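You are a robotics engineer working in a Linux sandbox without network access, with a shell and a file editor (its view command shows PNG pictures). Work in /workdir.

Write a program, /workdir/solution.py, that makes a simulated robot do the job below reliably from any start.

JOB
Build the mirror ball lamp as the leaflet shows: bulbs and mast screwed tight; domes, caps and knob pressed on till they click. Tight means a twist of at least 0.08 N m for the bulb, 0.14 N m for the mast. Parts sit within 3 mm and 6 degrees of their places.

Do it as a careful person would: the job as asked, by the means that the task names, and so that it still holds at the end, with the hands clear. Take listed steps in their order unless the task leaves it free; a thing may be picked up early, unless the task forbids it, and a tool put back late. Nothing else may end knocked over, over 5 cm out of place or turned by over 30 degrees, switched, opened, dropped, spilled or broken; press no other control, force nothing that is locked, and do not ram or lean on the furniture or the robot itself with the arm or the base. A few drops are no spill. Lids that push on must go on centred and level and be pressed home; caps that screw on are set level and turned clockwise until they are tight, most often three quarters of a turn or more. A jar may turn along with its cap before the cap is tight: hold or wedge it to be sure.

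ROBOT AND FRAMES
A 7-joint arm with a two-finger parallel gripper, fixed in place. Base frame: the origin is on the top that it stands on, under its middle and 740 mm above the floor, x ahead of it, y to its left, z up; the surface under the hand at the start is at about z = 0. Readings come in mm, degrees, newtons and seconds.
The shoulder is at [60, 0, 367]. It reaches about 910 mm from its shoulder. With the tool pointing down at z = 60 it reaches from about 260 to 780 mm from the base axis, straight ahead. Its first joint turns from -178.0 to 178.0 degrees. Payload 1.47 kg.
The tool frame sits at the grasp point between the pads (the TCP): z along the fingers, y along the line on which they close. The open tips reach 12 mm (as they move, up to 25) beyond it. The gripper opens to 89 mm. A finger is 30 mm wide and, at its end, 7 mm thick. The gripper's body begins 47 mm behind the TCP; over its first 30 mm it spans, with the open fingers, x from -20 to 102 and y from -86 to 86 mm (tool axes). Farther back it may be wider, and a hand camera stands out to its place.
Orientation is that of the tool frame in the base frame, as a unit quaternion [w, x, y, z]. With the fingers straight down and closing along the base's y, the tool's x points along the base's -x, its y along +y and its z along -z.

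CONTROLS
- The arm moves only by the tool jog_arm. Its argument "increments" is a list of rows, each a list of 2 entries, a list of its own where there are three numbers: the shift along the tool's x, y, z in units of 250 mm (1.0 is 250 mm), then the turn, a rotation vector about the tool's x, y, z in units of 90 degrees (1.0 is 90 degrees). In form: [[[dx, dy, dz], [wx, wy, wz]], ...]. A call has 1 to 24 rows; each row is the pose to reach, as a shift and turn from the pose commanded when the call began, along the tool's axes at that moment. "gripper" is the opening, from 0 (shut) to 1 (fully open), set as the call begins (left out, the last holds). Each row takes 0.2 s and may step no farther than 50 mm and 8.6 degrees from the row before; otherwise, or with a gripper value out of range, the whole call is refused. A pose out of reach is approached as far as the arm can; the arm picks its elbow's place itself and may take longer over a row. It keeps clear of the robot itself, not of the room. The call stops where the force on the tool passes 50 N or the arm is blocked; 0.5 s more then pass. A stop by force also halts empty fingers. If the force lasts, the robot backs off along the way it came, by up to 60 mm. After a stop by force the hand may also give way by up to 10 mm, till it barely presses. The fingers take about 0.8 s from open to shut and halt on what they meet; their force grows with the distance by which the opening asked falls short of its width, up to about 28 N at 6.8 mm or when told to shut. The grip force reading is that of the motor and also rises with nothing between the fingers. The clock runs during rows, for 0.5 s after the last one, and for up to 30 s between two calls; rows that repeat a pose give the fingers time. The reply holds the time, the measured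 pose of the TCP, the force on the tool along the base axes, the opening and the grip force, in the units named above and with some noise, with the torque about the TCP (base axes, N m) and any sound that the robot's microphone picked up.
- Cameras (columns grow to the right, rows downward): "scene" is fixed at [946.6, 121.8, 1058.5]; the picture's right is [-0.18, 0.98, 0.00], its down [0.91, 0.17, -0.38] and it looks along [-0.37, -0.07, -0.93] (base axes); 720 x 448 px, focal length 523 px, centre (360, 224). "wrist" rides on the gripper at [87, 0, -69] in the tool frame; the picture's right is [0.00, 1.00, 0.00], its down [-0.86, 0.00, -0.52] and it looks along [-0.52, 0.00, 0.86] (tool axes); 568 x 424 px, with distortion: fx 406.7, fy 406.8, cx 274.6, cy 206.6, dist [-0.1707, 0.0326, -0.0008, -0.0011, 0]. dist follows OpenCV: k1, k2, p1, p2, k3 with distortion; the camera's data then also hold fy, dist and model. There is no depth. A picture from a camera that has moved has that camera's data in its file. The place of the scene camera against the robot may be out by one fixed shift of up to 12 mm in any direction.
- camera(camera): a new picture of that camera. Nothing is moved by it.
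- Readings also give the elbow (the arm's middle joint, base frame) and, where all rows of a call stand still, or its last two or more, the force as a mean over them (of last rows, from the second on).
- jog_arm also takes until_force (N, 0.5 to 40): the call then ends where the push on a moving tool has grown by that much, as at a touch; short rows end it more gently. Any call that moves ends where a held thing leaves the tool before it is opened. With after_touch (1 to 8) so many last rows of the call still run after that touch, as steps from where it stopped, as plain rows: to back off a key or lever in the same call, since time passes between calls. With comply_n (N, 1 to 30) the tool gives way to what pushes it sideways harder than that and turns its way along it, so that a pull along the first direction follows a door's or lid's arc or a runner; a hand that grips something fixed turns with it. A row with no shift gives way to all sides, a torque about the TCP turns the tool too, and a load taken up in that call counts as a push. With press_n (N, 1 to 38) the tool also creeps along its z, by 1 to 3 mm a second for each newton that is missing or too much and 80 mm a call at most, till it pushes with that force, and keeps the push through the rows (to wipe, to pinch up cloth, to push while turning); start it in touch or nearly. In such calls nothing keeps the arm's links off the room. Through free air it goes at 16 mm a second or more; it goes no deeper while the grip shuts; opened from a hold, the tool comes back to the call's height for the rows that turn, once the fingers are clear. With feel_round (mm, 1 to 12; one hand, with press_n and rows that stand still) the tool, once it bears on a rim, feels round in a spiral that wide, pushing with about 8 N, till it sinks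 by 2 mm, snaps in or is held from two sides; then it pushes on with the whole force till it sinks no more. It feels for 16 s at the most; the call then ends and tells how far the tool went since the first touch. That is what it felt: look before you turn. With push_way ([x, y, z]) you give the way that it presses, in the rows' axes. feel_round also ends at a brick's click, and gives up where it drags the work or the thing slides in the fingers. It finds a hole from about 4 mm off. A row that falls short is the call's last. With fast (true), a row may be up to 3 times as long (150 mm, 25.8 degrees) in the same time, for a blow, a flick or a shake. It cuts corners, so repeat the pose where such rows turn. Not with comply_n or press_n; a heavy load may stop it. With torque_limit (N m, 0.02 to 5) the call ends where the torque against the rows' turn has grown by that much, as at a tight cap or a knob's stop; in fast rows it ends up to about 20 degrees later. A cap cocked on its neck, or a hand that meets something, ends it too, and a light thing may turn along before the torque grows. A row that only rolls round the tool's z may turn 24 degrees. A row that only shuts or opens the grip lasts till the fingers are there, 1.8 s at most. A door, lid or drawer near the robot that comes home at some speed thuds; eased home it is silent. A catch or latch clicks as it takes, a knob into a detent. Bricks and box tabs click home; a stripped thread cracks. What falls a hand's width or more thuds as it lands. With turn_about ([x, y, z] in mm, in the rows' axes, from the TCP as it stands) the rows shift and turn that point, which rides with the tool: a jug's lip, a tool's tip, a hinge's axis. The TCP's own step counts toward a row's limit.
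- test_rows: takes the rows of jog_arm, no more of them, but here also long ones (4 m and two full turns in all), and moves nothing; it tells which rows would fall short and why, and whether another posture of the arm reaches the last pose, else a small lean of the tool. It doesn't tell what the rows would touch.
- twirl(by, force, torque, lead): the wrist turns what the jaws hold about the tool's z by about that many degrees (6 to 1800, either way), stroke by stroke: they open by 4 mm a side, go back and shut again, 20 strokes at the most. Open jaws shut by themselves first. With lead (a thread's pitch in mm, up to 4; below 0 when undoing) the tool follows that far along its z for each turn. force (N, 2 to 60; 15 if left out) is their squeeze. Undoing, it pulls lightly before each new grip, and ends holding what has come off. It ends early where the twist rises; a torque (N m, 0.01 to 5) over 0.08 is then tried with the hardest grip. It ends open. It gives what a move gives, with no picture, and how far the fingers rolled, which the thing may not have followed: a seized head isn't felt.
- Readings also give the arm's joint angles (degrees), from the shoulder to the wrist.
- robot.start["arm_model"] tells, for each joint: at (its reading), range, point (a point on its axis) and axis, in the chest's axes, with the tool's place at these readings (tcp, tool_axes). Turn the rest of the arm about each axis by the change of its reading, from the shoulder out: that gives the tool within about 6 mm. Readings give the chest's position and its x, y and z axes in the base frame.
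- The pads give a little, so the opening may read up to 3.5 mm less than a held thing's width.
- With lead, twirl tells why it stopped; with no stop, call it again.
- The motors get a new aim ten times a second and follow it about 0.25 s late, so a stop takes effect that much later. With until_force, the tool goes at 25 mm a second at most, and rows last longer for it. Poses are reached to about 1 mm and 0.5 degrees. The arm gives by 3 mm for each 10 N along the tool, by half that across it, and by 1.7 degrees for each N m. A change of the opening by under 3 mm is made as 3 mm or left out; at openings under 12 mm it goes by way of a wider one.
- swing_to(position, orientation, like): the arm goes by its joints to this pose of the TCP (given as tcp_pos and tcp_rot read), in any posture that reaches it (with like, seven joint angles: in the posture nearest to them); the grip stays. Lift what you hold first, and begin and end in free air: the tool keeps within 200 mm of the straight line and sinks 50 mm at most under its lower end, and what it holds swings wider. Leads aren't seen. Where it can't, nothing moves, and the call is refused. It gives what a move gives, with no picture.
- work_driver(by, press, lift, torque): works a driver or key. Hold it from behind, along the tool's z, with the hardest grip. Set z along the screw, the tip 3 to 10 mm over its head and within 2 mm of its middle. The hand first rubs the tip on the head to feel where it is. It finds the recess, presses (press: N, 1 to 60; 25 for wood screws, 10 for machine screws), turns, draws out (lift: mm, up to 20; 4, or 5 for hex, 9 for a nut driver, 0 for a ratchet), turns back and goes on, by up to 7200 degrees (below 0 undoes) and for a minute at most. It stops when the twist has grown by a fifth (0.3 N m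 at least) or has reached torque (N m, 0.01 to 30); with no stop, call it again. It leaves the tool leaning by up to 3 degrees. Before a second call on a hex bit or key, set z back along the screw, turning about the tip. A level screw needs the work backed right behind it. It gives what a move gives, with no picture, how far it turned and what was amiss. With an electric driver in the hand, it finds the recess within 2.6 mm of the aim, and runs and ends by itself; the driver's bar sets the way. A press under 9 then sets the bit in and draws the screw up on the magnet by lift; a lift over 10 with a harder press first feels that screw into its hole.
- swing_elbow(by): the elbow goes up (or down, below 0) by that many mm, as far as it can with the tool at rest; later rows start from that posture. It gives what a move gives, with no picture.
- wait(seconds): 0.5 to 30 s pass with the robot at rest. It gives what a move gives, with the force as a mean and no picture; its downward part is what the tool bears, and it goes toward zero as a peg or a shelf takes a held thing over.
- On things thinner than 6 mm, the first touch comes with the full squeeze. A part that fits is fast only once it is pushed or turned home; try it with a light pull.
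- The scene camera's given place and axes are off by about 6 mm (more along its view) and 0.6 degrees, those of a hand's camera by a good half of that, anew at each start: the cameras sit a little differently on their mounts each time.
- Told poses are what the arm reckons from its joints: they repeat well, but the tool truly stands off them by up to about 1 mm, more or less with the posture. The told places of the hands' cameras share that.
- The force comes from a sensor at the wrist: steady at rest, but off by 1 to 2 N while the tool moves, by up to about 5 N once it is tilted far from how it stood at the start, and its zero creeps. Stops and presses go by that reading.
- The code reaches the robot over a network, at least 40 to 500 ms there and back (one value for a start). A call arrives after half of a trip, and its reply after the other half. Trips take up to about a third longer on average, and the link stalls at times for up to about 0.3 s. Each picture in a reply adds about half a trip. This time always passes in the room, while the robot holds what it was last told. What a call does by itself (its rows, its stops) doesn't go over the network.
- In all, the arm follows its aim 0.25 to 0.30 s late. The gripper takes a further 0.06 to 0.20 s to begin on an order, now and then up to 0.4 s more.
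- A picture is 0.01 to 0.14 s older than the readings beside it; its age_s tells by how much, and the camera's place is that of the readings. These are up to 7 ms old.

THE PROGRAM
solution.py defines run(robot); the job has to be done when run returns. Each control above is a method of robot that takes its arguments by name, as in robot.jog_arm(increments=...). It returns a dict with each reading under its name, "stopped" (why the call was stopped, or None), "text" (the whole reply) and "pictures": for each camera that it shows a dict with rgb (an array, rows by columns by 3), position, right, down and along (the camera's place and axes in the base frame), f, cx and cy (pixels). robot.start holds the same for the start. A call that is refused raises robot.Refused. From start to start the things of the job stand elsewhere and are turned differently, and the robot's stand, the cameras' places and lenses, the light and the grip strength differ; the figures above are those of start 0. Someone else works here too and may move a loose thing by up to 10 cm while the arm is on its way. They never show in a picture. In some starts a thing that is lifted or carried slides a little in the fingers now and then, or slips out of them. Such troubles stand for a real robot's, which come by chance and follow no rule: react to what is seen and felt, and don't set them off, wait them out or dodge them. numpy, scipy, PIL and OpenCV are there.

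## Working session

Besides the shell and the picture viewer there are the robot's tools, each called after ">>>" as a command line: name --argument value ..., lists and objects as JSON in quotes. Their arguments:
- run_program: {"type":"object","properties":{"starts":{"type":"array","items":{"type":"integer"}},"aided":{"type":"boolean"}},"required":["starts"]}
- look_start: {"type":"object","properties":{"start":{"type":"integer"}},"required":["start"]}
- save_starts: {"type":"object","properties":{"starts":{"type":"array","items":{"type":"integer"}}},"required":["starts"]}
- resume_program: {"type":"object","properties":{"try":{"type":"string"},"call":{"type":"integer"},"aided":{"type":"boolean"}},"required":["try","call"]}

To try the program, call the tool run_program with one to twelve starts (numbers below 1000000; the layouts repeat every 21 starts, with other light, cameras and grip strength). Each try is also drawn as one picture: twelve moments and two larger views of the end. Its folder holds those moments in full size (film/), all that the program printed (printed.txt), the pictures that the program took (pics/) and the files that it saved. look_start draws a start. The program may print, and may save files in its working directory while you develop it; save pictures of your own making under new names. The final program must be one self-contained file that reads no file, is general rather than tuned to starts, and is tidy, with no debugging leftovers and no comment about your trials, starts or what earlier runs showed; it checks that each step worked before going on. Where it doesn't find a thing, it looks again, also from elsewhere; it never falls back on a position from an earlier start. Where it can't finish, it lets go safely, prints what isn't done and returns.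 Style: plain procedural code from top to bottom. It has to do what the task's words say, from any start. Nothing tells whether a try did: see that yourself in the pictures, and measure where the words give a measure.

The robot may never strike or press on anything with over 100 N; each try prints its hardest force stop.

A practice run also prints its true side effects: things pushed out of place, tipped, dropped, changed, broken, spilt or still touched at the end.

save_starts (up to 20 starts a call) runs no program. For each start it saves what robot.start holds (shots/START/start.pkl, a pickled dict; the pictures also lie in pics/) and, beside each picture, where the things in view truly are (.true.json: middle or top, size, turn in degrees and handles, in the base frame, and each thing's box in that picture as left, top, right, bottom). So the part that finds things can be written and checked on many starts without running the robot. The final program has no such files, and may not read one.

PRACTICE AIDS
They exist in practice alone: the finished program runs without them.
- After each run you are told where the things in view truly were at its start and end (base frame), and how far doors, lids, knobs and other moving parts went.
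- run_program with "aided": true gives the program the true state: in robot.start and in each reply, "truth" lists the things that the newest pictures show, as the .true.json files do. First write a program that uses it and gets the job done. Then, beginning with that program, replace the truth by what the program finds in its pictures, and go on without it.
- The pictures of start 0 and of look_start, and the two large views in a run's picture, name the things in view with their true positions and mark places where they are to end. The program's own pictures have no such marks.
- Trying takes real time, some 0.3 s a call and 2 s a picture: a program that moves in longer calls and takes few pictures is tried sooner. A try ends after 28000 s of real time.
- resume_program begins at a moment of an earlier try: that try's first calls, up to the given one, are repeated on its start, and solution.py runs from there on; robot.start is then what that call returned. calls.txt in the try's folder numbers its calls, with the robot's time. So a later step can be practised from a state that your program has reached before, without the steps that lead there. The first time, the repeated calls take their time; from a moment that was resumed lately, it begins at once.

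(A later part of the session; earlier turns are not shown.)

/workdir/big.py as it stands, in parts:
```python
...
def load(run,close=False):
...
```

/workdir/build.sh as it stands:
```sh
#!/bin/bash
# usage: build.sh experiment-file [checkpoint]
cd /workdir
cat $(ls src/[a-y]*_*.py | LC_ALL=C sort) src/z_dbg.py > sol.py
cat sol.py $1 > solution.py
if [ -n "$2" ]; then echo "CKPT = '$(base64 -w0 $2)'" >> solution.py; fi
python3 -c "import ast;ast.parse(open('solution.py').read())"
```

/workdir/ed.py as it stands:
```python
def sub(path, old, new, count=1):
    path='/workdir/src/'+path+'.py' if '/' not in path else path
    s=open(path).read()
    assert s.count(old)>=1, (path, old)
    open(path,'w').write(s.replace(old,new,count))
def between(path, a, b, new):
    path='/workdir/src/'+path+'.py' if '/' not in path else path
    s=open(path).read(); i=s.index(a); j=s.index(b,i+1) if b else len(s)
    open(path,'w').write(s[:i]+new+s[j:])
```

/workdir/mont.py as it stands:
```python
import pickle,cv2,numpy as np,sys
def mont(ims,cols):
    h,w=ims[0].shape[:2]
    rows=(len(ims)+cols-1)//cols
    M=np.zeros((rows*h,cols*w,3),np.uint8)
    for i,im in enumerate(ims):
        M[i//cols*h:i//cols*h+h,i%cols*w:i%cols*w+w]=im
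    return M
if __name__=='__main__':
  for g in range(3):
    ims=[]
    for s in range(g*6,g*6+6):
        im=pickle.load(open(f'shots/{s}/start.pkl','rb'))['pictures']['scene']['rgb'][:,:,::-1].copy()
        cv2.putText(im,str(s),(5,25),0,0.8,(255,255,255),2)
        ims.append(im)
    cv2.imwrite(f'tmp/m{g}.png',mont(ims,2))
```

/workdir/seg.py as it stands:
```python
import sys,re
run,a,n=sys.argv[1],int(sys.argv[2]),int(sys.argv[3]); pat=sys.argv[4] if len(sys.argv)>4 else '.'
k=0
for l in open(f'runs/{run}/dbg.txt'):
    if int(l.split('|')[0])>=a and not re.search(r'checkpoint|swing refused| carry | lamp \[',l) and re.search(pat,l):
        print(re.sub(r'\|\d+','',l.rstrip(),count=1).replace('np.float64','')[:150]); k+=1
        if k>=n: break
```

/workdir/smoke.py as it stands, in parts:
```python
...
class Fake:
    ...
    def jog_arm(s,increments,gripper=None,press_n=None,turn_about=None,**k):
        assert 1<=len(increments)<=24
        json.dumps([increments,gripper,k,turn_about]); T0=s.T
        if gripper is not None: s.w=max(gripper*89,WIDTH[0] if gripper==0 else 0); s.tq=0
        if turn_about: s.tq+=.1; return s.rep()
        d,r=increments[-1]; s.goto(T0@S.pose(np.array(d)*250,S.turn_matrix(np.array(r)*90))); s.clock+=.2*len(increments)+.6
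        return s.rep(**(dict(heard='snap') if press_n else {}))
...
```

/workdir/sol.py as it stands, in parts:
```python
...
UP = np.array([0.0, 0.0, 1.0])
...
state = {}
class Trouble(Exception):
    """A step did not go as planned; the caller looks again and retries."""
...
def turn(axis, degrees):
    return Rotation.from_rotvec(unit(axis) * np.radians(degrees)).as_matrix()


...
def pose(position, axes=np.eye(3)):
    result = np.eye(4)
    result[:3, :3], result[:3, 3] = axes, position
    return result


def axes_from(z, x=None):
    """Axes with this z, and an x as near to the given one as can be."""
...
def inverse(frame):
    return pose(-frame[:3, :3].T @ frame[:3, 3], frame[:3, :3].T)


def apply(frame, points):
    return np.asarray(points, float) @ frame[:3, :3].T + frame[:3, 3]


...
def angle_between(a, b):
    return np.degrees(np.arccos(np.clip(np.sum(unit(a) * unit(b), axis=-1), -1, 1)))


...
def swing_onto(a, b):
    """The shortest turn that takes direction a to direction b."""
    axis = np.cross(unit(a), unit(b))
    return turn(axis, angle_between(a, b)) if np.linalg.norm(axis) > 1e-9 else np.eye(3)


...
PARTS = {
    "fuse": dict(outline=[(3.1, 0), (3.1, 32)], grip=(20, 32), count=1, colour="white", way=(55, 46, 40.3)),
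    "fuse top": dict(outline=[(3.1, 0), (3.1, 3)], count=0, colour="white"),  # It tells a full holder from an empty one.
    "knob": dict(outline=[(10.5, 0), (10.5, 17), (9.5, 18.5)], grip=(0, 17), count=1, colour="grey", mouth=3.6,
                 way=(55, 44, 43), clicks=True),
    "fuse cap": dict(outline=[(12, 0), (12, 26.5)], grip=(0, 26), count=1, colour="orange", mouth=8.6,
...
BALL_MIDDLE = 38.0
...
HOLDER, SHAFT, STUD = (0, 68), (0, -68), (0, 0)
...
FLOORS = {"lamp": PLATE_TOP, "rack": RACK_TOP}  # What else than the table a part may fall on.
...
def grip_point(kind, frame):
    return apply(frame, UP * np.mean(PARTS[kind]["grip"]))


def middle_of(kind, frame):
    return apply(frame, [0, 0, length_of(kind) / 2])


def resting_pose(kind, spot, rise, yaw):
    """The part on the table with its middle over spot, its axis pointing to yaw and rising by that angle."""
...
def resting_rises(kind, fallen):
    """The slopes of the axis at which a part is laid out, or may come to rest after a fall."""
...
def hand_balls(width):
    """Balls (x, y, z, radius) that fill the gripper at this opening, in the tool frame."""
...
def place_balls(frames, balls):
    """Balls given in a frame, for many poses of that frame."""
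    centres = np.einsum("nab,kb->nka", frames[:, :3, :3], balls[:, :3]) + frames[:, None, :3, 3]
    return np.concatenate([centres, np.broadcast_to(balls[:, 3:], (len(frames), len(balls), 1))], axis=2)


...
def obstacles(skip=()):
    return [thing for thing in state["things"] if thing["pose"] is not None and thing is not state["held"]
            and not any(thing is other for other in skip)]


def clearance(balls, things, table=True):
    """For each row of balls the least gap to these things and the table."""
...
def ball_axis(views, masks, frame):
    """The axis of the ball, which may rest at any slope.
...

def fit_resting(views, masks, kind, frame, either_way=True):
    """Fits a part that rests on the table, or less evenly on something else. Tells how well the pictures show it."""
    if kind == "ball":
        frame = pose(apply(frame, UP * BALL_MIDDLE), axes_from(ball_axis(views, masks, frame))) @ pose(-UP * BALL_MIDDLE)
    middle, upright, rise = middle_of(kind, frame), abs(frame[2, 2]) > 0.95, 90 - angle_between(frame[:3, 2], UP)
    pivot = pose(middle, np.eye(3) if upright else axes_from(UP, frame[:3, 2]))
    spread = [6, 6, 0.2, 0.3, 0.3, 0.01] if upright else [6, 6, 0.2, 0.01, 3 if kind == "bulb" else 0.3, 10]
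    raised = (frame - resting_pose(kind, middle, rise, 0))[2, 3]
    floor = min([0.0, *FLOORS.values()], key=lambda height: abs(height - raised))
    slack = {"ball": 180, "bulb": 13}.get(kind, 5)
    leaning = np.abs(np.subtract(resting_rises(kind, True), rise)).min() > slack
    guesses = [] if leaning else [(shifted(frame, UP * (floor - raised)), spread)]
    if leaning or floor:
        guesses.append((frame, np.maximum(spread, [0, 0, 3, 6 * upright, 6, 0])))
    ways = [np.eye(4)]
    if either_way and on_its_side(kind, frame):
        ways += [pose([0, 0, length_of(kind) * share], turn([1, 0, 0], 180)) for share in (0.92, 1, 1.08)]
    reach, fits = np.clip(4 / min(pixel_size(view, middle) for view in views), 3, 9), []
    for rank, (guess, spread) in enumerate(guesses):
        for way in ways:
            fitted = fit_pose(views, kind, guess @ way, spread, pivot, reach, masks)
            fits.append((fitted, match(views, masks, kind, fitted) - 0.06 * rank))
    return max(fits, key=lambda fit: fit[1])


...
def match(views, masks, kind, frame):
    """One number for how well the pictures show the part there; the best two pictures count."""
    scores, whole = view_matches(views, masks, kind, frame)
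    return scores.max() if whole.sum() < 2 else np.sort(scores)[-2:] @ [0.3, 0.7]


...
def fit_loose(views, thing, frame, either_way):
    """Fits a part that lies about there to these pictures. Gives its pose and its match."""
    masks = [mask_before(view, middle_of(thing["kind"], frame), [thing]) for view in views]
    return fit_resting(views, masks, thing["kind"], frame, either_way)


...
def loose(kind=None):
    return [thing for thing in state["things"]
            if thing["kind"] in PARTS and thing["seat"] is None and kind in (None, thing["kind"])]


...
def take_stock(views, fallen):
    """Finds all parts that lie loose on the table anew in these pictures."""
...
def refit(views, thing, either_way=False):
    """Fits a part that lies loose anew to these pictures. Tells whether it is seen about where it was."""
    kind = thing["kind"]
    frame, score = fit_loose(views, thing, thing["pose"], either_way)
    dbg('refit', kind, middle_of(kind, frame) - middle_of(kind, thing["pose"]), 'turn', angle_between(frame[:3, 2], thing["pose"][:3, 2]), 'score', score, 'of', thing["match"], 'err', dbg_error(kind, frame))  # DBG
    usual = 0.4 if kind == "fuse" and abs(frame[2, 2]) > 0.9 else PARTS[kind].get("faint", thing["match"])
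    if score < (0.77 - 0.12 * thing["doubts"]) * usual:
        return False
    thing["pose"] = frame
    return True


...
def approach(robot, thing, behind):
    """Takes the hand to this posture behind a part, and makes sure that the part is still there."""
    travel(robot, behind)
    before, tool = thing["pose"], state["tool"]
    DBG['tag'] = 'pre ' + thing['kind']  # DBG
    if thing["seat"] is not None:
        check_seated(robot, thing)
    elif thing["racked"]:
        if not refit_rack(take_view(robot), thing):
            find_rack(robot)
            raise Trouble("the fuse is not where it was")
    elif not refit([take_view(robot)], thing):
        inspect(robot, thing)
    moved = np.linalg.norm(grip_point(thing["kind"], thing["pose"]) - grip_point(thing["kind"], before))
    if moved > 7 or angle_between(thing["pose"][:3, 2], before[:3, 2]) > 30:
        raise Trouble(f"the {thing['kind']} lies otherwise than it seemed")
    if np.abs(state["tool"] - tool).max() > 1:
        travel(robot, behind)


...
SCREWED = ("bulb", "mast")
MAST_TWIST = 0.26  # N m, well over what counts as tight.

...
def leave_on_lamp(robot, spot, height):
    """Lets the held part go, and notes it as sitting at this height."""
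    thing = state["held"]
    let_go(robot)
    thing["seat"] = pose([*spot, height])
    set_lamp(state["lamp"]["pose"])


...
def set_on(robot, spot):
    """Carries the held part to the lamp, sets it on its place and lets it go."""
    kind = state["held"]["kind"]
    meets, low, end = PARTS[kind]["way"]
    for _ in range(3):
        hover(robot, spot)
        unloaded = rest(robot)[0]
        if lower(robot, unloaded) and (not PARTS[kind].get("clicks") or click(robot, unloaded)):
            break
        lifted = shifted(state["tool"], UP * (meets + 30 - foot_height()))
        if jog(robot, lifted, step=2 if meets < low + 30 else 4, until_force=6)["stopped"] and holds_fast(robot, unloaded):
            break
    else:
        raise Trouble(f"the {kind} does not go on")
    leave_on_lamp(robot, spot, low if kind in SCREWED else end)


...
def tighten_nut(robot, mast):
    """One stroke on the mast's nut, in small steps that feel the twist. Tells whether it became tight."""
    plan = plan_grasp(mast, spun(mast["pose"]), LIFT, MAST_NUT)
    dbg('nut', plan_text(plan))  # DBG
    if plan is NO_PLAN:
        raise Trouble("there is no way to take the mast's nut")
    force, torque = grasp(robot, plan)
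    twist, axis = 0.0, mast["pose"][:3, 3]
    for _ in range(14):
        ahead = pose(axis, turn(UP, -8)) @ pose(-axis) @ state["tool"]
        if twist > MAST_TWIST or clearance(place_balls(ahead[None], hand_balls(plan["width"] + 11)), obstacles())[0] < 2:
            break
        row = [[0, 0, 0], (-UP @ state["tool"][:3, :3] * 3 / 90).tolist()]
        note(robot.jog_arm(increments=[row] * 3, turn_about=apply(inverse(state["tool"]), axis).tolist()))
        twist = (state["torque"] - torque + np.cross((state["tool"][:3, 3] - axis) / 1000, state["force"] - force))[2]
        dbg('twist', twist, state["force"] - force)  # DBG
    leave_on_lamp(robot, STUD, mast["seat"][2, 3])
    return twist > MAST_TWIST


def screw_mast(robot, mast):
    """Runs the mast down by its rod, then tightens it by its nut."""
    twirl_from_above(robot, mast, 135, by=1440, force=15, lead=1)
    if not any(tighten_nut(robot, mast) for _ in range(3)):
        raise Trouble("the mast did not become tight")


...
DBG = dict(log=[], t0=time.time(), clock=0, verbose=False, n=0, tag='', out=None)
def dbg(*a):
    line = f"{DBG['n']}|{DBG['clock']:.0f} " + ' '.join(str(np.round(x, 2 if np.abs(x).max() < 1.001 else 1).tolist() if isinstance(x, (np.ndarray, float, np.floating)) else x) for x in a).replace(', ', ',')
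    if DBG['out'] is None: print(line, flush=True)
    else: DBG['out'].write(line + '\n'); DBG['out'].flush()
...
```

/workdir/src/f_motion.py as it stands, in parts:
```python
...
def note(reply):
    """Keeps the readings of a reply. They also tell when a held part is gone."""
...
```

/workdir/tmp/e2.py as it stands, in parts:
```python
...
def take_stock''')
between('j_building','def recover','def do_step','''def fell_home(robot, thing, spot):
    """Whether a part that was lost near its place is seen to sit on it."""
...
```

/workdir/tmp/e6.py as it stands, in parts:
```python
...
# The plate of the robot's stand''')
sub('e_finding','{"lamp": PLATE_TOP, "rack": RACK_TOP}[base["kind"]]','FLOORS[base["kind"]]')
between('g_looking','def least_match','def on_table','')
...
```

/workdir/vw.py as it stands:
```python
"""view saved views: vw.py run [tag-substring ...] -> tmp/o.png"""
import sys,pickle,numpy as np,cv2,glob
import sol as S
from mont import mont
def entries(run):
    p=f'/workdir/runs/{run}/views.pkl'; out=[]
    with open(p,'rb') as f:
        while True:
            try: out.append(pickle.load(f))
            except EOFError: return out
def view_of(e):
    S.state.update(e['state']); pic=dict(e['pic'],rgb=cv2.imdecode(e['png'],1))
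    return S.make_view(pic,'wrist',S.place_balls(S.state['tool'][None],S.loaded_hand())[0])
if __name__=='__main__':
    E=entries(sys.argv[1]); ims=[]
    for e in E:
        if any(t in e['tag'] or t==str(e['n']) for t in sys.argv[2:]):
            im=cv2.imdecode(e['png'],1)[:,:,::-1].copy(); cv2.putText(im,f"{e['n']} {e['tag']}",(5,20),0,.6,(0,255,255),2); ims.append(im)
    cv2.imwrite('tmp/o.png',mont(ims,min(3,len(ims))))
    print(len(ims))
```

```bash
cd /workdir; export PYTHONPATH=.:$PYTHONPATH; python3 seg.py 040_start136 205 6; python3 - <<'EOF'
import glob,re,collections
C=collections.Counter()
for d in sorted(glob.glob('runs/03[2-7]_start*')+glob.glob('runs/040_start*')):
    try: L=open(d+'/dbg.txt').read().splitlines()
    except OSError: continue
    seq=None; plan=''
    for l in L:
        if '===== bulb' in l: plan=l.split('bulb ')[1].split()[0]
        if ' grip bulb' in l: seq=''
        elif seq is not None:
            if ' held bulb' in l: seq+='h'
            elif ' down ' in l: seq+='d'
            elif ' felt ' in l: seq+='f'
            elif ' put bulb' in l: seq=None
            elif ' seated bulb' in l or 'TROUBLE' in l:
                if seq.count('f') or 'TROUBLE' in l: print(d[5:],l.split('|')[0],plan,seq,l.split(' ',1)[1][:60])
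                C[re.search(r'sl(-?\d+)',plan)[1] if 'sl' in plan else plan]+=1; seq=None
print(C)
EOF
```

```text
208 refit bulb [-0.24,0.68,0.44] turn 3.4 score 0.87 of 0.75 err -
213 grip bulb 25.5 expected 25.6 F [0.2,-0.5,-0.1]
218 held bulb foot [-1.7,0.9,1.2] turn 0.14 [0.76,0.69,0.65,0.52,0.72,0.28,0.44,0.43] err -
224    . z 113.6 F [-0.2,-0.1,1.3] T [0.08,0.07,-0.05] w 25.5 {'stopped': 'row 6: touch'}
224 down [-70.1,55.2,65.5] [-0.4,0.3,1.7]
225    . z 113.6 F [0.2,-0.1,1.4] T [0.06,0.07,-0.03] w 25.5 {'stopped': 'row 3: touch'}
037_start1 1246 c5.3/sl70/tilt23/o18  TROUBLE the bulb was dropped
037_start1 1312 NONE  TROUBLE the bulb was dropped
037_start1 1428 NONE  TROUBLE the fingers did not close on the bulb
037_start1 1443 c7.3/sl60/tilt8/o18  TROUBLE the fingers did not close on the bulb
037_start1 1551 c11.7/sl40/tilt30/o18  TROUBLE the fingers did not close on the bulb
037_start1 1723 c6.6/sl70/tilt1/o18  TROUBLE the fingers did not close on the bulb
037_start10 1401 c5.6/sl60/tilt33/o18 hhddfdhd seated bulb [0.18,0.07,-0.13] [0.7,1.0,1.0] err [-0.1,0.7,1.
037_start10 1420 c9.4/sl80/tilt12/o7  TROUBLE the bulb was dropped
037_start10 1497 NONE  TROUBLE the bulb was dropped
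037_start13 756   TROUBLE the fingers did not close on the bulb
037_start13 1120 NONE  TROUBLE the fingers did not close on the bulb
037_start13 1137 c14.2/sl90/tilt21/o7  TROUBLE the bulb was dropped
037_start16 771 c4.1/sl60/tilt10/o18 h TROUBLE there is no way to set the bulb down
037_start4 1657 c12.0/sl80/tilt10/o18  TROUBLE the bulb was dropped
037_start4 1738 c12.4/sl80/tilt11/o18  TROUBLE the fingers did not close on the bulb
037_start7 818 c5.0/sl70/tilt21/o18 hddfd seated bulb [-0.05,-0.11,-0.07] [0.67,0.92,1.0] err [-0.5,-0
040_start133 336 c11.0/sl80/tilt9/o7  TROUBLE the fingers did not close on the bulb
040_start134 292 c5.0/sl60/tilt9/o18 hhhddfd TROUBLE there is no way to set the bulb down
040_start134 384 c5.3/sl60/tilt30/o18 hhddfdhhdddfdhd seated bulb [-0.42,0.11,-0.1] [0.69,0.96,1.0] err -
040_start136 262 c4.2/sl60/tilt12/o18 hddfdhddfdhhd seated bulb [0.06,-0.05,0.02] [0.14,0.78,1.0] err -
040_start138 342 c5.5/sl60/tilt9/o18 hddfdhd seated bulb [-0.4,0.13,-0.24] [0.73,0.98,1.0] err -
040_start138 391 c7.9/sl60/tilt9/o7 hddfdhhd seated bulb [-0.26,0.25,-0.04] [0.65,0.92,1.0] err -
040_start139 356 NONE  TROUBLE the fingers did not close on the bulb
040_start141 270 c4.2/sl60/tilt9/o18 hddfdhddfdhhdd seated bulb [-0.3,0.28,-0.04] [0.68,0.88,1.0] err -
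040_start141 376 NONE  TROUBLE there is no free way for the arm
Counter({'70': 54, '60': 32, '80': 21, '90': 7, 'NONE': 6, '40': 1, '': 1})
```

```bash
cd /workdir; export PYTHONPATH=.:$PYTHONPATH; python3 - <<'EOF'
import glob,re,collections
for d in sorted(glob.glob('runs/03[56]_start*')+glob.glob('runs/040_start*')):
    L=open(d+'/dbg.txt').read().splitlines()
    seq=None; plan=''; out=[]
    for l in L:
        if '===== bulb' in l: plan=l.split('bulb ')[1].split()[0]
        if ' grip bulb' in l: seq=''; hs=[]
        elif seq is not None:
            if ' held bulb' in l: seq+='h'; hs.append(re.search(r'turn (\S+) \[([\d.]+)',l).groups())
            elif ' down ' in l: seq+='d'
            elif ' felt ' in l: seq+='F'
            elif ' put bulb' in l: seq=None
            elif ' seated bulb' in l or 'TROUBLE' in l:
                if 'sl' in plan and hs: out.append('%s/%s:%s(%s)'%(re.search(r'sl(-?\d+)',plan)[1],re.search(r'tilt(\d+)',plan)[1],'F'*seq.count('F'),hs[0][1]))
                seq=None
    print(d[5:],*out)
EOF
diff bak/src_036b/i_handling.py src/i_handling.py | head -60; diff bak/src_036b/b_parts.py src/b_parts.py; diff bak/src_036b/d_pictures.py src/d_pictures.py
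```

```text
035_start121
036_start122 70/20:(0.79) 70/19:(0.69) 70/22:(0.65) 70/21:(0.61)
036_start123 60/32:(0.78) 60/32:(0.7) 70/22:(0.68) 90/0:(0.84)
036_start124 60/31:(0.75) 60/30:(0.78) 80/14:(0.73) 60/34:(0.73)
036_start125 70/20:(0.82) 70/20:(0.81) 90/1:(0.78) 70/23:(0.71)
036_start126 80/13:(0.81) 70/22:(0.79) 70/26:(0.69) 80/19:(0.73)
036_start127 80/13:(0.78) 70/22:(0.74) 70/22:(0.72) 70/22:(0.68)
036_start128 70/27:(0.78) 70/22:(0.69) 70/22:(0.74) 60/30:(0.87)
036_start129 60/31:(0.87) 80/10:(0.7) 70/21:(0.71) 90/1:(0.66)
036_start130 80/13:(0.72) 60/7:(0.93) 70/25:(0.71) 70/22:(0.74)
036_start131 60/30:(0.74) 70/21:(0.72) 80/12:(0.77) 70/20:(0.65)
040_start132 60/31:(0.84) 70/19:(0.75) 70/17:(0.8) 70/22:(0.66)
040_start133 60/29:(0.79) 70/21:(0.7) 70/21:(0.85) 70/22:(0.68)
040_start134 80/10:(0.73) 60/9:F(0.59) 60/30:FF(0.76) 70/21:(0.77) 70/21:(0.79)
040_start135 70/24:(0.85) 60/30:(0.91) 70/21:(0.85) 70/21:(0.71)
040_start136 60/12:FF(0.76) 60/34:(0.79) 60/35:(0.86) 80/13:(0.73) 70/22:(0.69)
040_start137 70/22:(0.78) 80/11:(0.69) 80/12:(0.83) 80/8:(0.89)
040_start138 60/7:(0.84) 60/26:(0.82) 60/9:F(0.5) 60/9:F(0.48)
040_start139 70/22:(0.85) 60/32:(0.76) 70/22:(0.69) 70/23:(0.63)
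040_start140 60/29:(0.93) 70/22:(0.76) 60/34:(0.82) 90/1:(0.71)
040_start141 60/9:FF(0.56) 60/31:(0.91) 70/20:(0.66)
3,10d2
< def mask_before(view, point, skip):
<     """The mask of the hand and of the things that stand between the camera and this point."""
<     eye = view["pose"][:3, 3]
<     nearer = [thing for thing in obstacles(skip)
<               if np.linalg.norm(apply(thing["pose"], bounds_of(thing["kind"])[0]) - eye) < np.linalg.norm(point - eye)]
<     return view["hidden"] | silhouettes(view, nearer)
< 
< 
14c6
<     hidden = mask_before(view, rack[:3, 3], [state["rack"], fuse])
---
>     hidden = mask_before(view, rack[:3, 3], [fuse])
30,31c22
<     masks = [mask_before(view, middle_of(kind, thing["pose"]), [thing]) for view in views]
<     frame, score = fit_resting(views, masks, kind, thing["pose"], either_way)
---
>     frame, score = fit_loose(views, thing, thing["pose"], either_way)
33,34c24,25
<     if score < (0.77 - 0.12 * thing["doubts"]) * PARTS[kind].get("faint", thing["match"]):
<         thing["doubts"] = min(thing["doubts"] + 1, 3)
---
>     usual = 0.4 if kind == "fuse" and abs(frame[2, 2]) > 0.9 else PARTS[kind].get("faint", thing["match"])
>     if score < (0.77 - 0.12 * thing["doubts"]) * usual:
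40,41c31,32
< def tell_ends(robot, thing):
<     """Looks down on a part that lies on its side, which shows best which end is which."""
---
> def inspect(robot, thing):
>     """Looks down on a loose part from two sides, which shows best whether it is there and which end is which."""
43,46c34,35
<     views = []
<     for leans in ((0, 12, 25), (15, 25)):
<         views.append(look_at(robot, middle_of(thing["kind"], thing["pose"]), 230, leans, views))
<     if not refit(views, thing, True):
---
>     if not refit(look_closely(robot, middle_of(thing["kind"], thing["pose"])), thing, True):
>         thing["doubts"] = min(thing["doubts"] + 1, 3)
78c67,69
<     hidden = mask_before(view, middle_of(kind, frame), [state["lamp"], seated(kind, seat[:2, 3])])
---
>     hidden = mask_before(view, middle_of(kind, frame), [seated(kind, seat[:2, 3])])
>     if kind == "fuse":
>         kind, frame = "fuse top", shifted(frame, UP * (length_of("fuse") - length_of("fuse top")))
92c83
<         if seated_match(views[-1], kind, seat) > (0.35 if kind == "fuse" else 0.45):
---
>         if seated_match(views[-1], kind, seat) > (0.3 if kind == "fuse" else 0.45):
123,126c114,121
<     elif not (refit_rack(take_view(robot), thing) if thing["racked"] else refit([take_view(robot)], thing)):
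<         find_rack(robot) if thing["racked"] else lose(thing)
<         raise Trouble(f"the {thing['kind']} is not where it was")
<     if np.linalg.norm(grip_point(thing["kind"], thing["pose"]) - grip_point(thing["kind"], before)) > 7:
---
>     elif thing["racked"]:
>         if not refit_rack(take_view(robot), thing):
>             find_rack(robot)
>             raise Trouble("the fuse is not where it was")
>     elif not refit([take_view(robot)], thing):
>         inspect(robot, thing)
12c12,13
<     "fuse": dict(outline=[(3.1, 0), (3.1, 32)], grip=(20, 32), count=1, colour="grey", way=(55, 40.3, 40.3)),
---
>     "fuse": dict(outline=[(3.1, 0), (3.1, 32)], grip=(20, 32), count=1, colour="white", way=(55, 46, 40.3)),
>     "fuse top": dict(outline=[(3.1, 0), (3.1, 3)], count=0, colour="white"),  # It tells a full holder from an empty one.
52a54,55
> FLOORS = {"lamp": PLATE_TOP, "rack": RACK_TOP}  # What else than the table a part may fall on.
> 
101a105,109
> 
> 
> def leaning_rises(kind):
>     """The slopes at which it may lean on something else."""
>     return [] if kind in ("ball", "fuse") else [-16, 10, 22] if kind == "mast" else [-60, -30, 30, 60]
53a54,55
>     brighter = ramp(cv2.morphologyEx(light, cv2.MORPH_TOPHAT, np.ones((27, 27))), 0.15, 0.35)
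>     colours["white"] = np.maximum(brighter * ramp(warmth, 1.0, 0.75) * ramp(saturation, 0.45, 0.3), 0.6 * colours["grey"])
```

```bash
cd /workdir; export PYTHONPATH=.:$PYTHONPATH; cat > tmp/t_rise.py <<'EOF'
import sys,glob,numpy as np, sol as S
from vw import entries, view_of
S.dbg=lambda *a:None
for d in sorted(glob.glob('runs/040_start*')+glob.glob('runs/036_start130')):
    out=[]; last=0
    for e in entries(d[5:]):
        if e['tag']!='pre bulb' or e['state']['held']: continue
        v=view_of(e); tcp=S.apply(e['tool'],[0,0,85])
        c=[t for t in S.loose('bulb') if t['pose'] is not None and np.linalg.norm(S.middle_of('bulb',t['pose'])-tcp)<35]
        if not c: continue
        t=c[0]; f=t['pose']; m=S.middle_of('bulb',f); yaw=np.degrees(np.arctan2(f[1,2],f[0,2])); r=90-S.angle_between(f[:3,2],S.UP)
        sc=[]
        for rise in (-2,22):
            g,s=S.fit_loose([v],t,S.resting_pose('bulb',m,rise,yaw),False); sc.append('%.2f(%.0f)'%(s,90-S.angle_between(g[:3,2],S.UP)))
        out.append('%d r%.0f %s'%(e['n'],r,' '.join(sc)))
    print(d[5:],' | '.join(out),flush=True)
EOF
python3 tmp/t_rise.py
```

```text
036_start130 229 r-3 0.85(-1) 0.64(21) | 258 r23 0.54(-1) 0.88(21) | 284 r-2 0.90(-1) 0.78(19) | 294 r-1 0.89(-1) 0.72(19) | 331 r-0 0.94(-3) 0.85(19) | 346 r-2 0.92(-0) 0.70(19)
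040_start132 230 r-1 0.88(-1) 0.84(24) | 258 r1 0.84(-1) 0.71(21) | 291 r3 0.87(-1) 0.72(21) | 323 r-1 0.87(-1) 0.76(21) | 338 r-2 0.87(-0) 0.79(19)
040_start133 232 r1 0.87(-1) 0.83(17) | 267 r-1 0.87(-1) 0.73(20) | 297 r-1 0.90(-0) 0.72(21) | 328 r1 0.87(0) 0.59(24) | 348 r-8 0.86(-1) 0.66(21) | 365 r-2 0.86(-0) 0.70(21)
040_start134 216 r-0 0.87(0) 0.64(22) | 247 r21 0.92(0) 0.50(22) | 313 r-0 0.88(-1) 0.83(19) | 394 r-1 0.81(-1) 0.70(19) | 422 r-1 0.87(-2) 0.78(21)
040_start135 238 r-4 0.89(-1) 0.78(19) | 269 r0 0.84(-1) 0.79(22) | 298 r-1 0.90(-1) 0.75(20) | 329 r-1 0.89(-0) 0.74(19)
040_start136 203 r18 0.90(-0) 0.58(20) | 287 r-4 0.74(-1) 0.76(22) | 327 r-2 0.77(-2) 0.79(22) | 355 r-3 0.90(-1) 0.66(21) | 389 r-1 0.87(-1) 0.52(21) | 405 r-2 0.88(0) 0.66(19)
040_start137 230 r-2 0.90(-1) 0.77(19) | 270 r-1 0.94(1) 0.66(22) | 297 r-2 0.86(-0) 0.62(25) | 328 r2 0.90(1) 0.53(21)
040_start138 225 r23 0.45(-1) 0.90(24) | 254 r4 0.80(-0) 0.77(18) | 293 r21 0.88(0) 0.60(22) | 350 r21 0.87(-0) 0.60(23)
040_start139 216 r-2 0.85(-1) 0.72(19) | 248 r-6 0.57(-2) 0.51(20) | 273 r-2 0.86(-1) 0.76(22) | 302 r-4 0.86(-2) 0.74(21) | 321 r-2 0.95(0) 0.68(20) | 350 r20 0.93(-2) 0.90(20) | 369 r-2 0.81(-1) 0.68(20) | 385 r-2 0.04(-2) 0.01(22) | 401 r-3 0.92(-0) 0.68(18)
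040_start140 207 r1 0.86(-1) 0.80(23) | 237 r-2 0.89(-0) 0.78(19) | 275 r-4 0.85(-2) 0.82(23) | 307 r-1 0.81(-1) 0.55(21)
040_start141 215 r21 0.93(0) 0.53(20) | 278 r-1 0.90(-1) 0.83(18) | 307 r-2 0.95(-4) 0.70(21) | 325 r-2 0.88(-0) 0.22(24) | 328 r-0 0.89(-0) 0.72(20) | 362 r-6 0.46(-2) 0.47(20)
```

```bash
cd /workdir; export PYTHONPATH=.:$PYTHONPATH; python3 - <<'EOF'
from ed import *
between('e_finding', 'def fit_resting(', '    ways = [np.eye(4)]', '''def settled(kind, frame, rise, floor):
    """The pose that a part near this pose takes when it rests at this rise on a floor of this height."""
    resting = resting_pose(kind, middle_of(kind, frame), rise, np.degrees(np.arctan2(frame[1, 2], frame[0, 2])))
    return pose(resting[:3, 3] + UP * floor, swing_onto(frame[:3, 2], resting[:3, 2]) @ frame[:3, :3])


def fit_resting(views, masks, kind, frame, either_way=True):
    """Fits a part that rests on the table, or less evenly on something else. Tells how well the pictures show it.

    Of several ways in which it may rest, a less common one has to match clearly better.
    """
    if kind == "ball":
        centre = apply(frame, UP * BALL_MIDDLE)
        frame = pose(centre, axes_from(ball_axis(views, masks, frame))) @ pose(-UP * BALL_MIDDLE)
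    middle, upright, rise = middle_of(kind, frame), abs(frame[2, 2]) > 0.95, 90 - angle_between(frame[:3, 2], UP)
    pivot = pose(middle, np.eye(3) if upright else axes_from(UP, frame[:3, 2]))
    spread = [6, 6, 0.2, 0.3, 0.3, 0.01] if upright else [6, 6, 0.2, 0.01, 3 if kind == "bulb" else 0.3, 10]
    raised = (frame - settled(kind, frame, rise, 0))[2, 3]
    floor = min([0.0, *FLOORS.values()], key=lambda height: abs(height - raised))
    rises = [rise] if kind == "ball" else resting_rises(kind, True)
    leaning = np.abs(np.subtract(rises, rise)).min() > (13 if kind == "bulb" else 5)
    guesses = [(settled(kind, frame, other, floor), spread) for other in rises if abs(other - rise) < 40 and not leaning]
    if leaning or floor:
        guesses.append((frame, np.maximum(spread, [0, 0, 3, 6 * upright, 6, 0])))
''')
sub('i_handling', '''    moved = np.linalg.norm(grip_point(thing["kind"], thing["pose"]) - grip_point(thing["kind"], before))
    if moved > 7 or angle_between(thing["pose"][:3, 2], before[:3, 2]) > 30:
        raise Trouble(f"the {thing['kind']} lies otherwise than it seemed")''', '''    kind = thing["kind"]
    moved = np.linalg.norm(grip_point(kind, thing["pose"]) - grip_point(kind, before))
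    if moved > 7 or angle_between(thing["pose"][:3, 2], before[:3, 2]) > (15 if kind == "bulb" else 30):
        raise Trouble(f"the {kind} lies otherwise than it seemed")''')
sub('j_building', '''    """Carries the held part to the lamp, sets it on its place and lets it go."""
    kind = state["held"]["kind"]
    meets, low, end = PARTS[kind]["way"]
    for _ in range(3):''', '''    """Carries the held part to the lamp, sets it on its place and lets it go.

    A bulb gets one try in each grip, since a miss tilts it between the fingers.
    """
    kind = state["held"]["kind"]
    meets, low, end = PARTS[kind]["way"]
    for _ in range(1 if kind == "bulb" else 3):''')
sub('j_building', '''MAST_TWIST = 0.26  # N m, well over what counts as tight.''', '''# Twists on the mast in N m: the one aimed at, and what will do if the fingers slip first. Both are well over tight.
MAST_TWIST, LEAST_MAST_TWIST = 0.26, 0.21''')
between('j_building', '    twist, axis = 0.0, mast["pose"][:3, 3]', 'def screw_mast', '''    twists, axis = [0.0] * 3, mast["pose"][:3, 3]
    for _ in range(14):
        ahead = pose(axis, turn(UP, -8)) @ pose(-axis) @ state["tool"]
        gap = clearance(place_balls(ahead[None], hand_balls(plan["width"] + 11)), obstacles())[0]
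        if twists[-1] > MAST_TWIST or gap < 2:
            break
        row = [[0, 0, 0], (-UP @ state["tool"][:3, :3] * 3 / 90).tolist()]
        note(robot.jog_arm(increments=[row] * 3, turn_about=apply(inverse(state["tool"]), axis).tolist()))
        lever = (state["tool"][:3, 3] - axis) / 1000
        twists.append((state["torque"] - torque + np.cross(lever, state["force"] - force))[2])
        dbg('twist', twists[-1], state["force"] - force)  # DBG
    leave_on_lamp(robot, STUD, mast["seat"][2, 3])
    return twists[-1] > MAST_TWIST or np.convolve(twists, np.ones(4) / 4).max() > LEAST_MAST_TWIST


''')
EOF
./build.sh empty.py; python3 tmp/t_rise.py 2>&1 | cut -c1-200 | sed -n '1p;4p;8p'; cat > tmp/t_stock.py <<'EOF'
"""re-run take_stock on the explore views of runs; compare with later (refitted) poses"""
import sys,glob,pickle,re,time,numpy as np, sol as S
from vw import entries, view_of
S.dbg=lambda *a:None
for d in sorted(glob.glob(sys.argv[1])):
    c=sorted(glob.glob(d+'/ckpt_*.pkl'),key=lambda p:int(re.findall(r'ckpt_(\d+)',p)[0]))[0]
    n,st=pickle.load(open(c,'rb'))
    E=[e for e in entries(d[5:]) if e['n']<=n]; V=[view_of(e) for e in E]
    S.state.update(st)
    for v in V: v['pose']=v['tool']@st['camera_mount']
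    old=[(t['kind'],t['pose']) for t in S.loose() if t['pose'] is not None]
    t0=time.time(); S.take_stock(V,False)
    out=[]
    for t in S.loose():
        if t['racked']: continue
        if t['pose'] is None: out.append(t['kind']+' NONE'); continue
        o=min([p for k,p in old if k==t['kind']] or [np.eye(4)],key=lambda p:np.linalg.norm(S.middle_of(t['kind'],p)-S.middle_of(t['kind'],t['pose'])))
        dd=np.linalg.norm(S.middle_of(t['kind'],o)-S.middle_of(t['kind'],t['pose'])); r=[round(90-S.angle_between(p[:3,2],S.UP)) for p in (o,t['pose'])]
        if dd>3 or abs(r[0]-r[1])>8 or t['kind']=='bulb' and r[1]>10 or t['match']<.5: out.append(f"{t['kind']} d{dd:.0f} {r} {t['match']:.2f}")
    print(d[5:],len(V),round(time.time()-t0),out,flush=True)
EOF
python3 tmp/t_stock.py 'runs/040_start*'
```

```text
036_start130 229 r-3 0.85(-1) 0.85(-1) | 258 r23 0.82(21) 0.82(21) | 284 r-2 0.90(-1) 0.90(-1) | 294 r-1 0.89(-1) 0.89(-1) | 331 r-0 0.94(-3) 0.94(-3) | 346 r-2 0.92(-0) 0.92(-0)
040_start134 216 r-0 0.87(0) 0.87(0) | 247 r21 0.92(0) 0.92(0) | 313 r-0 0.88(-1) 0.87(-1) | 394 r-1 0.81(-1) 0.80(-1) | 422 r-1 0.87(-2) 0.87(-2)
040_start138 225 r23 0.84(24) 0.84(24) | 254 r4 0.80(-0) 0.80(-0) | 293 r21 0.88(0) 0.88(0) | 350 r21 0.87(-0) 0.87(-0)
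040_start132 11 16 ['blue dome d0 [0, 0] 0.46', 'green dome d0 [90, 90] 0.34', 'yellow dome d0 [0, 0] 0.47']
040_start133 13 15 []
040_start134 11 11 ['bulb d0 [21, 21] 0.75', 'green dome d0 [90, 90] 0.42']
040_start135 12 16 ['blue dome d0 [0, 0] 0.45']
040_start136 11 13 ['bulb d2 [18, -2] 0.75']
040_start137 11 11 ['blue dome d0 [90, 90] 0.46']
040_start138 11 21 ['bulb d3 [21, -5] 0.75', 'bulb d2 [21, 0] 0.75', 'bulb d0 [23, 23] 0.75']
040_start139 10 20 ['bulb d2 [20, -1] 0.75']
040_start140 12 22 ['green dome d0 [90, 90] 0.36', 'yellow dome d0 [0, 0] 0.50']
040_start141 11 22 ['bulb d2 [21, -2] 0.75', 'blue dome d0 [0, 0] 0.48', 'green dome d0 [0, 0] 0.47']
```

```bash
cd /workdir; export PYTHONPATH=.:$PYTHONPATH; python3 - <<'EOF'
import glob,re,collections
from vw import entries
R=collections.defaultdict(list)
for d in sorted(glob.glob('runs/03[67]_start*')+glob.glob('runs/040_start*')):
    L=open(d+'/dbg.txt').read().splitlines()
    tags={e['n']:e['tag'] for e in entries(d[5:])}
    for l in L:
        m=re.match(r'(\d+)\|\d+ refit (.*?) \[.*score (\S+) of (\S+)',l)
        if m:
            k='dome' if 'dome' in m[2] else m[2]
            if k in('dome','ball'): R[k,tags.get(int(m[1]),'?')[:3]].append(float(m[3]))
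        m=re.match(r'(\d+)\|\d+ close (.*?) ([\d.]+) ',l)
        if m and 'dome' in m[2]: R['dome','close'].append(float(m[3]))
for k,v in R.items(): print(k,len(v),sorted(v)[:22])
EOF
```

```text
('dome', 'end') 87 [0.06, 0.07, 0.21, 0.26, 0.35, 0.4, 0.49, 0.51, 0.53, 0.54, 0.55, 0.56, 0.58, 0.6, 0.61, 0.62, 0.64, 0.64, 0.64, 0.64, 0.64, 0.64]
('dome', 'pre') 121 [0.03, 0.06, 0.08, 0.12, 0.14, 0.15, 0.33, 0.37, 0.42, 0.47, 0.48, 0.52, 0.55, 0.55, 0.55, 0.55, 0.57, 0.58, 0.58, 0.59, 0.6, 0.61]
('ball', 'pre') 23 [0.45, 0.51, 0.51, 0.53, 0.6, 0.6, 0.6, 0.61, 0.62, 0.62, 0.63, 0.63, 0.63, 0.63, 0.63, 0.63, 0.64, 0.64, 0.65, 0.65, 0.67, 0.67]
('dome', 'close') 3 [0.65, 0.73, 0.82]
```

```bash
cd /workdir; export PYTHONPATH=.:$PYTHONPATH; python3 - <<'EOF'
from ed import *
sub('i_handling', '''    usual = 0.4 if kind == "fuse" and abs(frame[2, 2]) > 0.9 else PARTS[kind].get("faint", thing["match"])
''', '''    usual = thing["match"]
    if "faint" in PARTS[kind]:
        usual = PARTS[kind]["faint"] if len(views) == 1 else 0.55
    elif kind == "fuse" and abs(frame[2, 2]) > 0.9:  # Its sides hardly show.
        usual = 0.4
''')
EOF
python3 final.py tmp/x.py; awk 'length>120 && !/# DBG/ {print FILENAME":"FNR": "$0}' src/[a-y]*.py
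```

```text
unused: ['run']
long: [(101, 121), (319, 121), (345, 129), (463, 130), (478, 122), (483, 122), (571, 128), (610, 121), (654, 122), (765, 122), (798, 121), (846, 121), (960, 133), (967, 124), (997, 121), (1088, 121), (1503, 129), (1546, 129), (1709, 126), (1786, 129), (2165, 121), (2271, 123)] lines 2410
src/b_parts.py:13:     "fuse top": dict(outline=[(3.1, 0), (3.1, 3)], count=0, colour="white"),  # It tells a full holder from an empty one.
src/c_arm.py:120:     return np.concatenate([place_balls(frames[:, link - 1], balls[balls[:, 0] == link, 1:]) for link in (3, 4, 5, 6)], 1)
src/c_room.py:24:         return np.min([to_box(points, (0, 0, 0), (*PLATE_HALF, PLATE_TOP))] + [to_post(points, *post) for post in LAMP_POSTS], 0)
src/d_pictures.py:35:     view = dict(pose=told_camera(picture), hidden=np.zeros(picture["rgb"].shape[:2], bool), dist=picture.get("dist", np.zeros(5)),
src/d_pictures.py:50:     tan = np.maximum(colours.pop("tan"), colours.pop("pale") * ramp(light, 5.1, 5.3)) * ramp(saturation, 0.7, 0.55) + 1e-4
src/d_pictures.py:55:     colours["white"] = np.maximum(brighter * ramp(warmth, 1.0, 0.75) * ramp(saturation, 0.45, 0.3), 0.6 * colours["grey"])
src/d_pictures.py:143:         top = np.linspace((-LEAFLET_HALF_WIDTH, LEAFLET_BACK, LEAFLET_TOP), (LEAFLET_HALF_WIDTH, LEAFLET_BACK, LEAFLET_TOP), 20)
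src/d_pictures.py:182:             faces = [n[0] * (distance * np.cos(angles) - radius) + n[1] * (eye[2] - height) > 0 for n in (before, after)]
src/d_pictures.py:226:         points, tangents, inner = part_edges(kind, 2 * round(slant / 2), 1.07 ** round(math.log(distance, 1.07)), spacing)
src/d_pictures.py:337:             rows.append((edge_motion(view, points, normals, shifted(pivot, pivot[:3, :3] @ moved[:3])), offsets, weights))
src/e_finding.py:11:         return [(colour, PLATE_TOP, circle((*spot, 0), radius, count)[0], weight / 4) for colour, spot in SOCKETS.items()
src/e_finding.py:59:         places.append((pose([xs.flat[best], ys.flat[best], 0], turn(UP, yaws.flat[best])) @ pose(-middle), scores.max()))
src/e_finding.py:176:         facing = ways[(ways @ unit(view["pose"][:3, 3] - middle) > 0.5) & shown(view, project(view, middle + radius * ways), hidden)]
src/e_finding.py:184:     ends = np.outer([1, -1], unit((scores > 0.97 * scores.max()) @ (axes * np.sign(axes @ axes[scores.argmax()])[:, None])))
src/e_finding.py:215:     guesses = [(settled(kind, frame, other, floor), spread) for other in rises if abs(other - rise) < 40 and not leaning]
src/f_motion.py:34:     return [[(share * shift / 250).tolist(), (share * twist / 90).tolist()] for share in np.arange(1, count + 1) / count]
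src/g_looking.py:273:         fitted = fit_pose([view], "lamp", fitted, [3, 3, 1, 0.15, 0.15, 1], pose(apply(fitted, UP * PLATE_TOP)), reach, [hidden])
src/g_looking.py:317:     view["hidden"] = cv2.dilate(np.pad(view["hidden"][1:-1, 1:-1], 1, constant_values=1).astype(np.uint8), np.ones((61, 61))) > 0
src/h_planning.py:160:     """The heights between which a part may be taken in order to move it. A ball that has toppled is taken round its belly."""
src/h_planning.py:238:     return spun([resting_pose(kind, spot, rise, yaw) for (spot, yaw), cost in zip(ways, costs) if cost <= np.median(costs)], 180)
src/j_building.py:19:         plan = cheapest(plan_grasp(thing, *places_on_lamp(kind, spot)) for thing in reachable if not toppled_ball(thing))
src/j_building.py:131:         if jog(robot, lifted, step=2 if meets < low + 30 else 4, until_force=6)["stopped"] and holds_fast(robot, unloaded):
```

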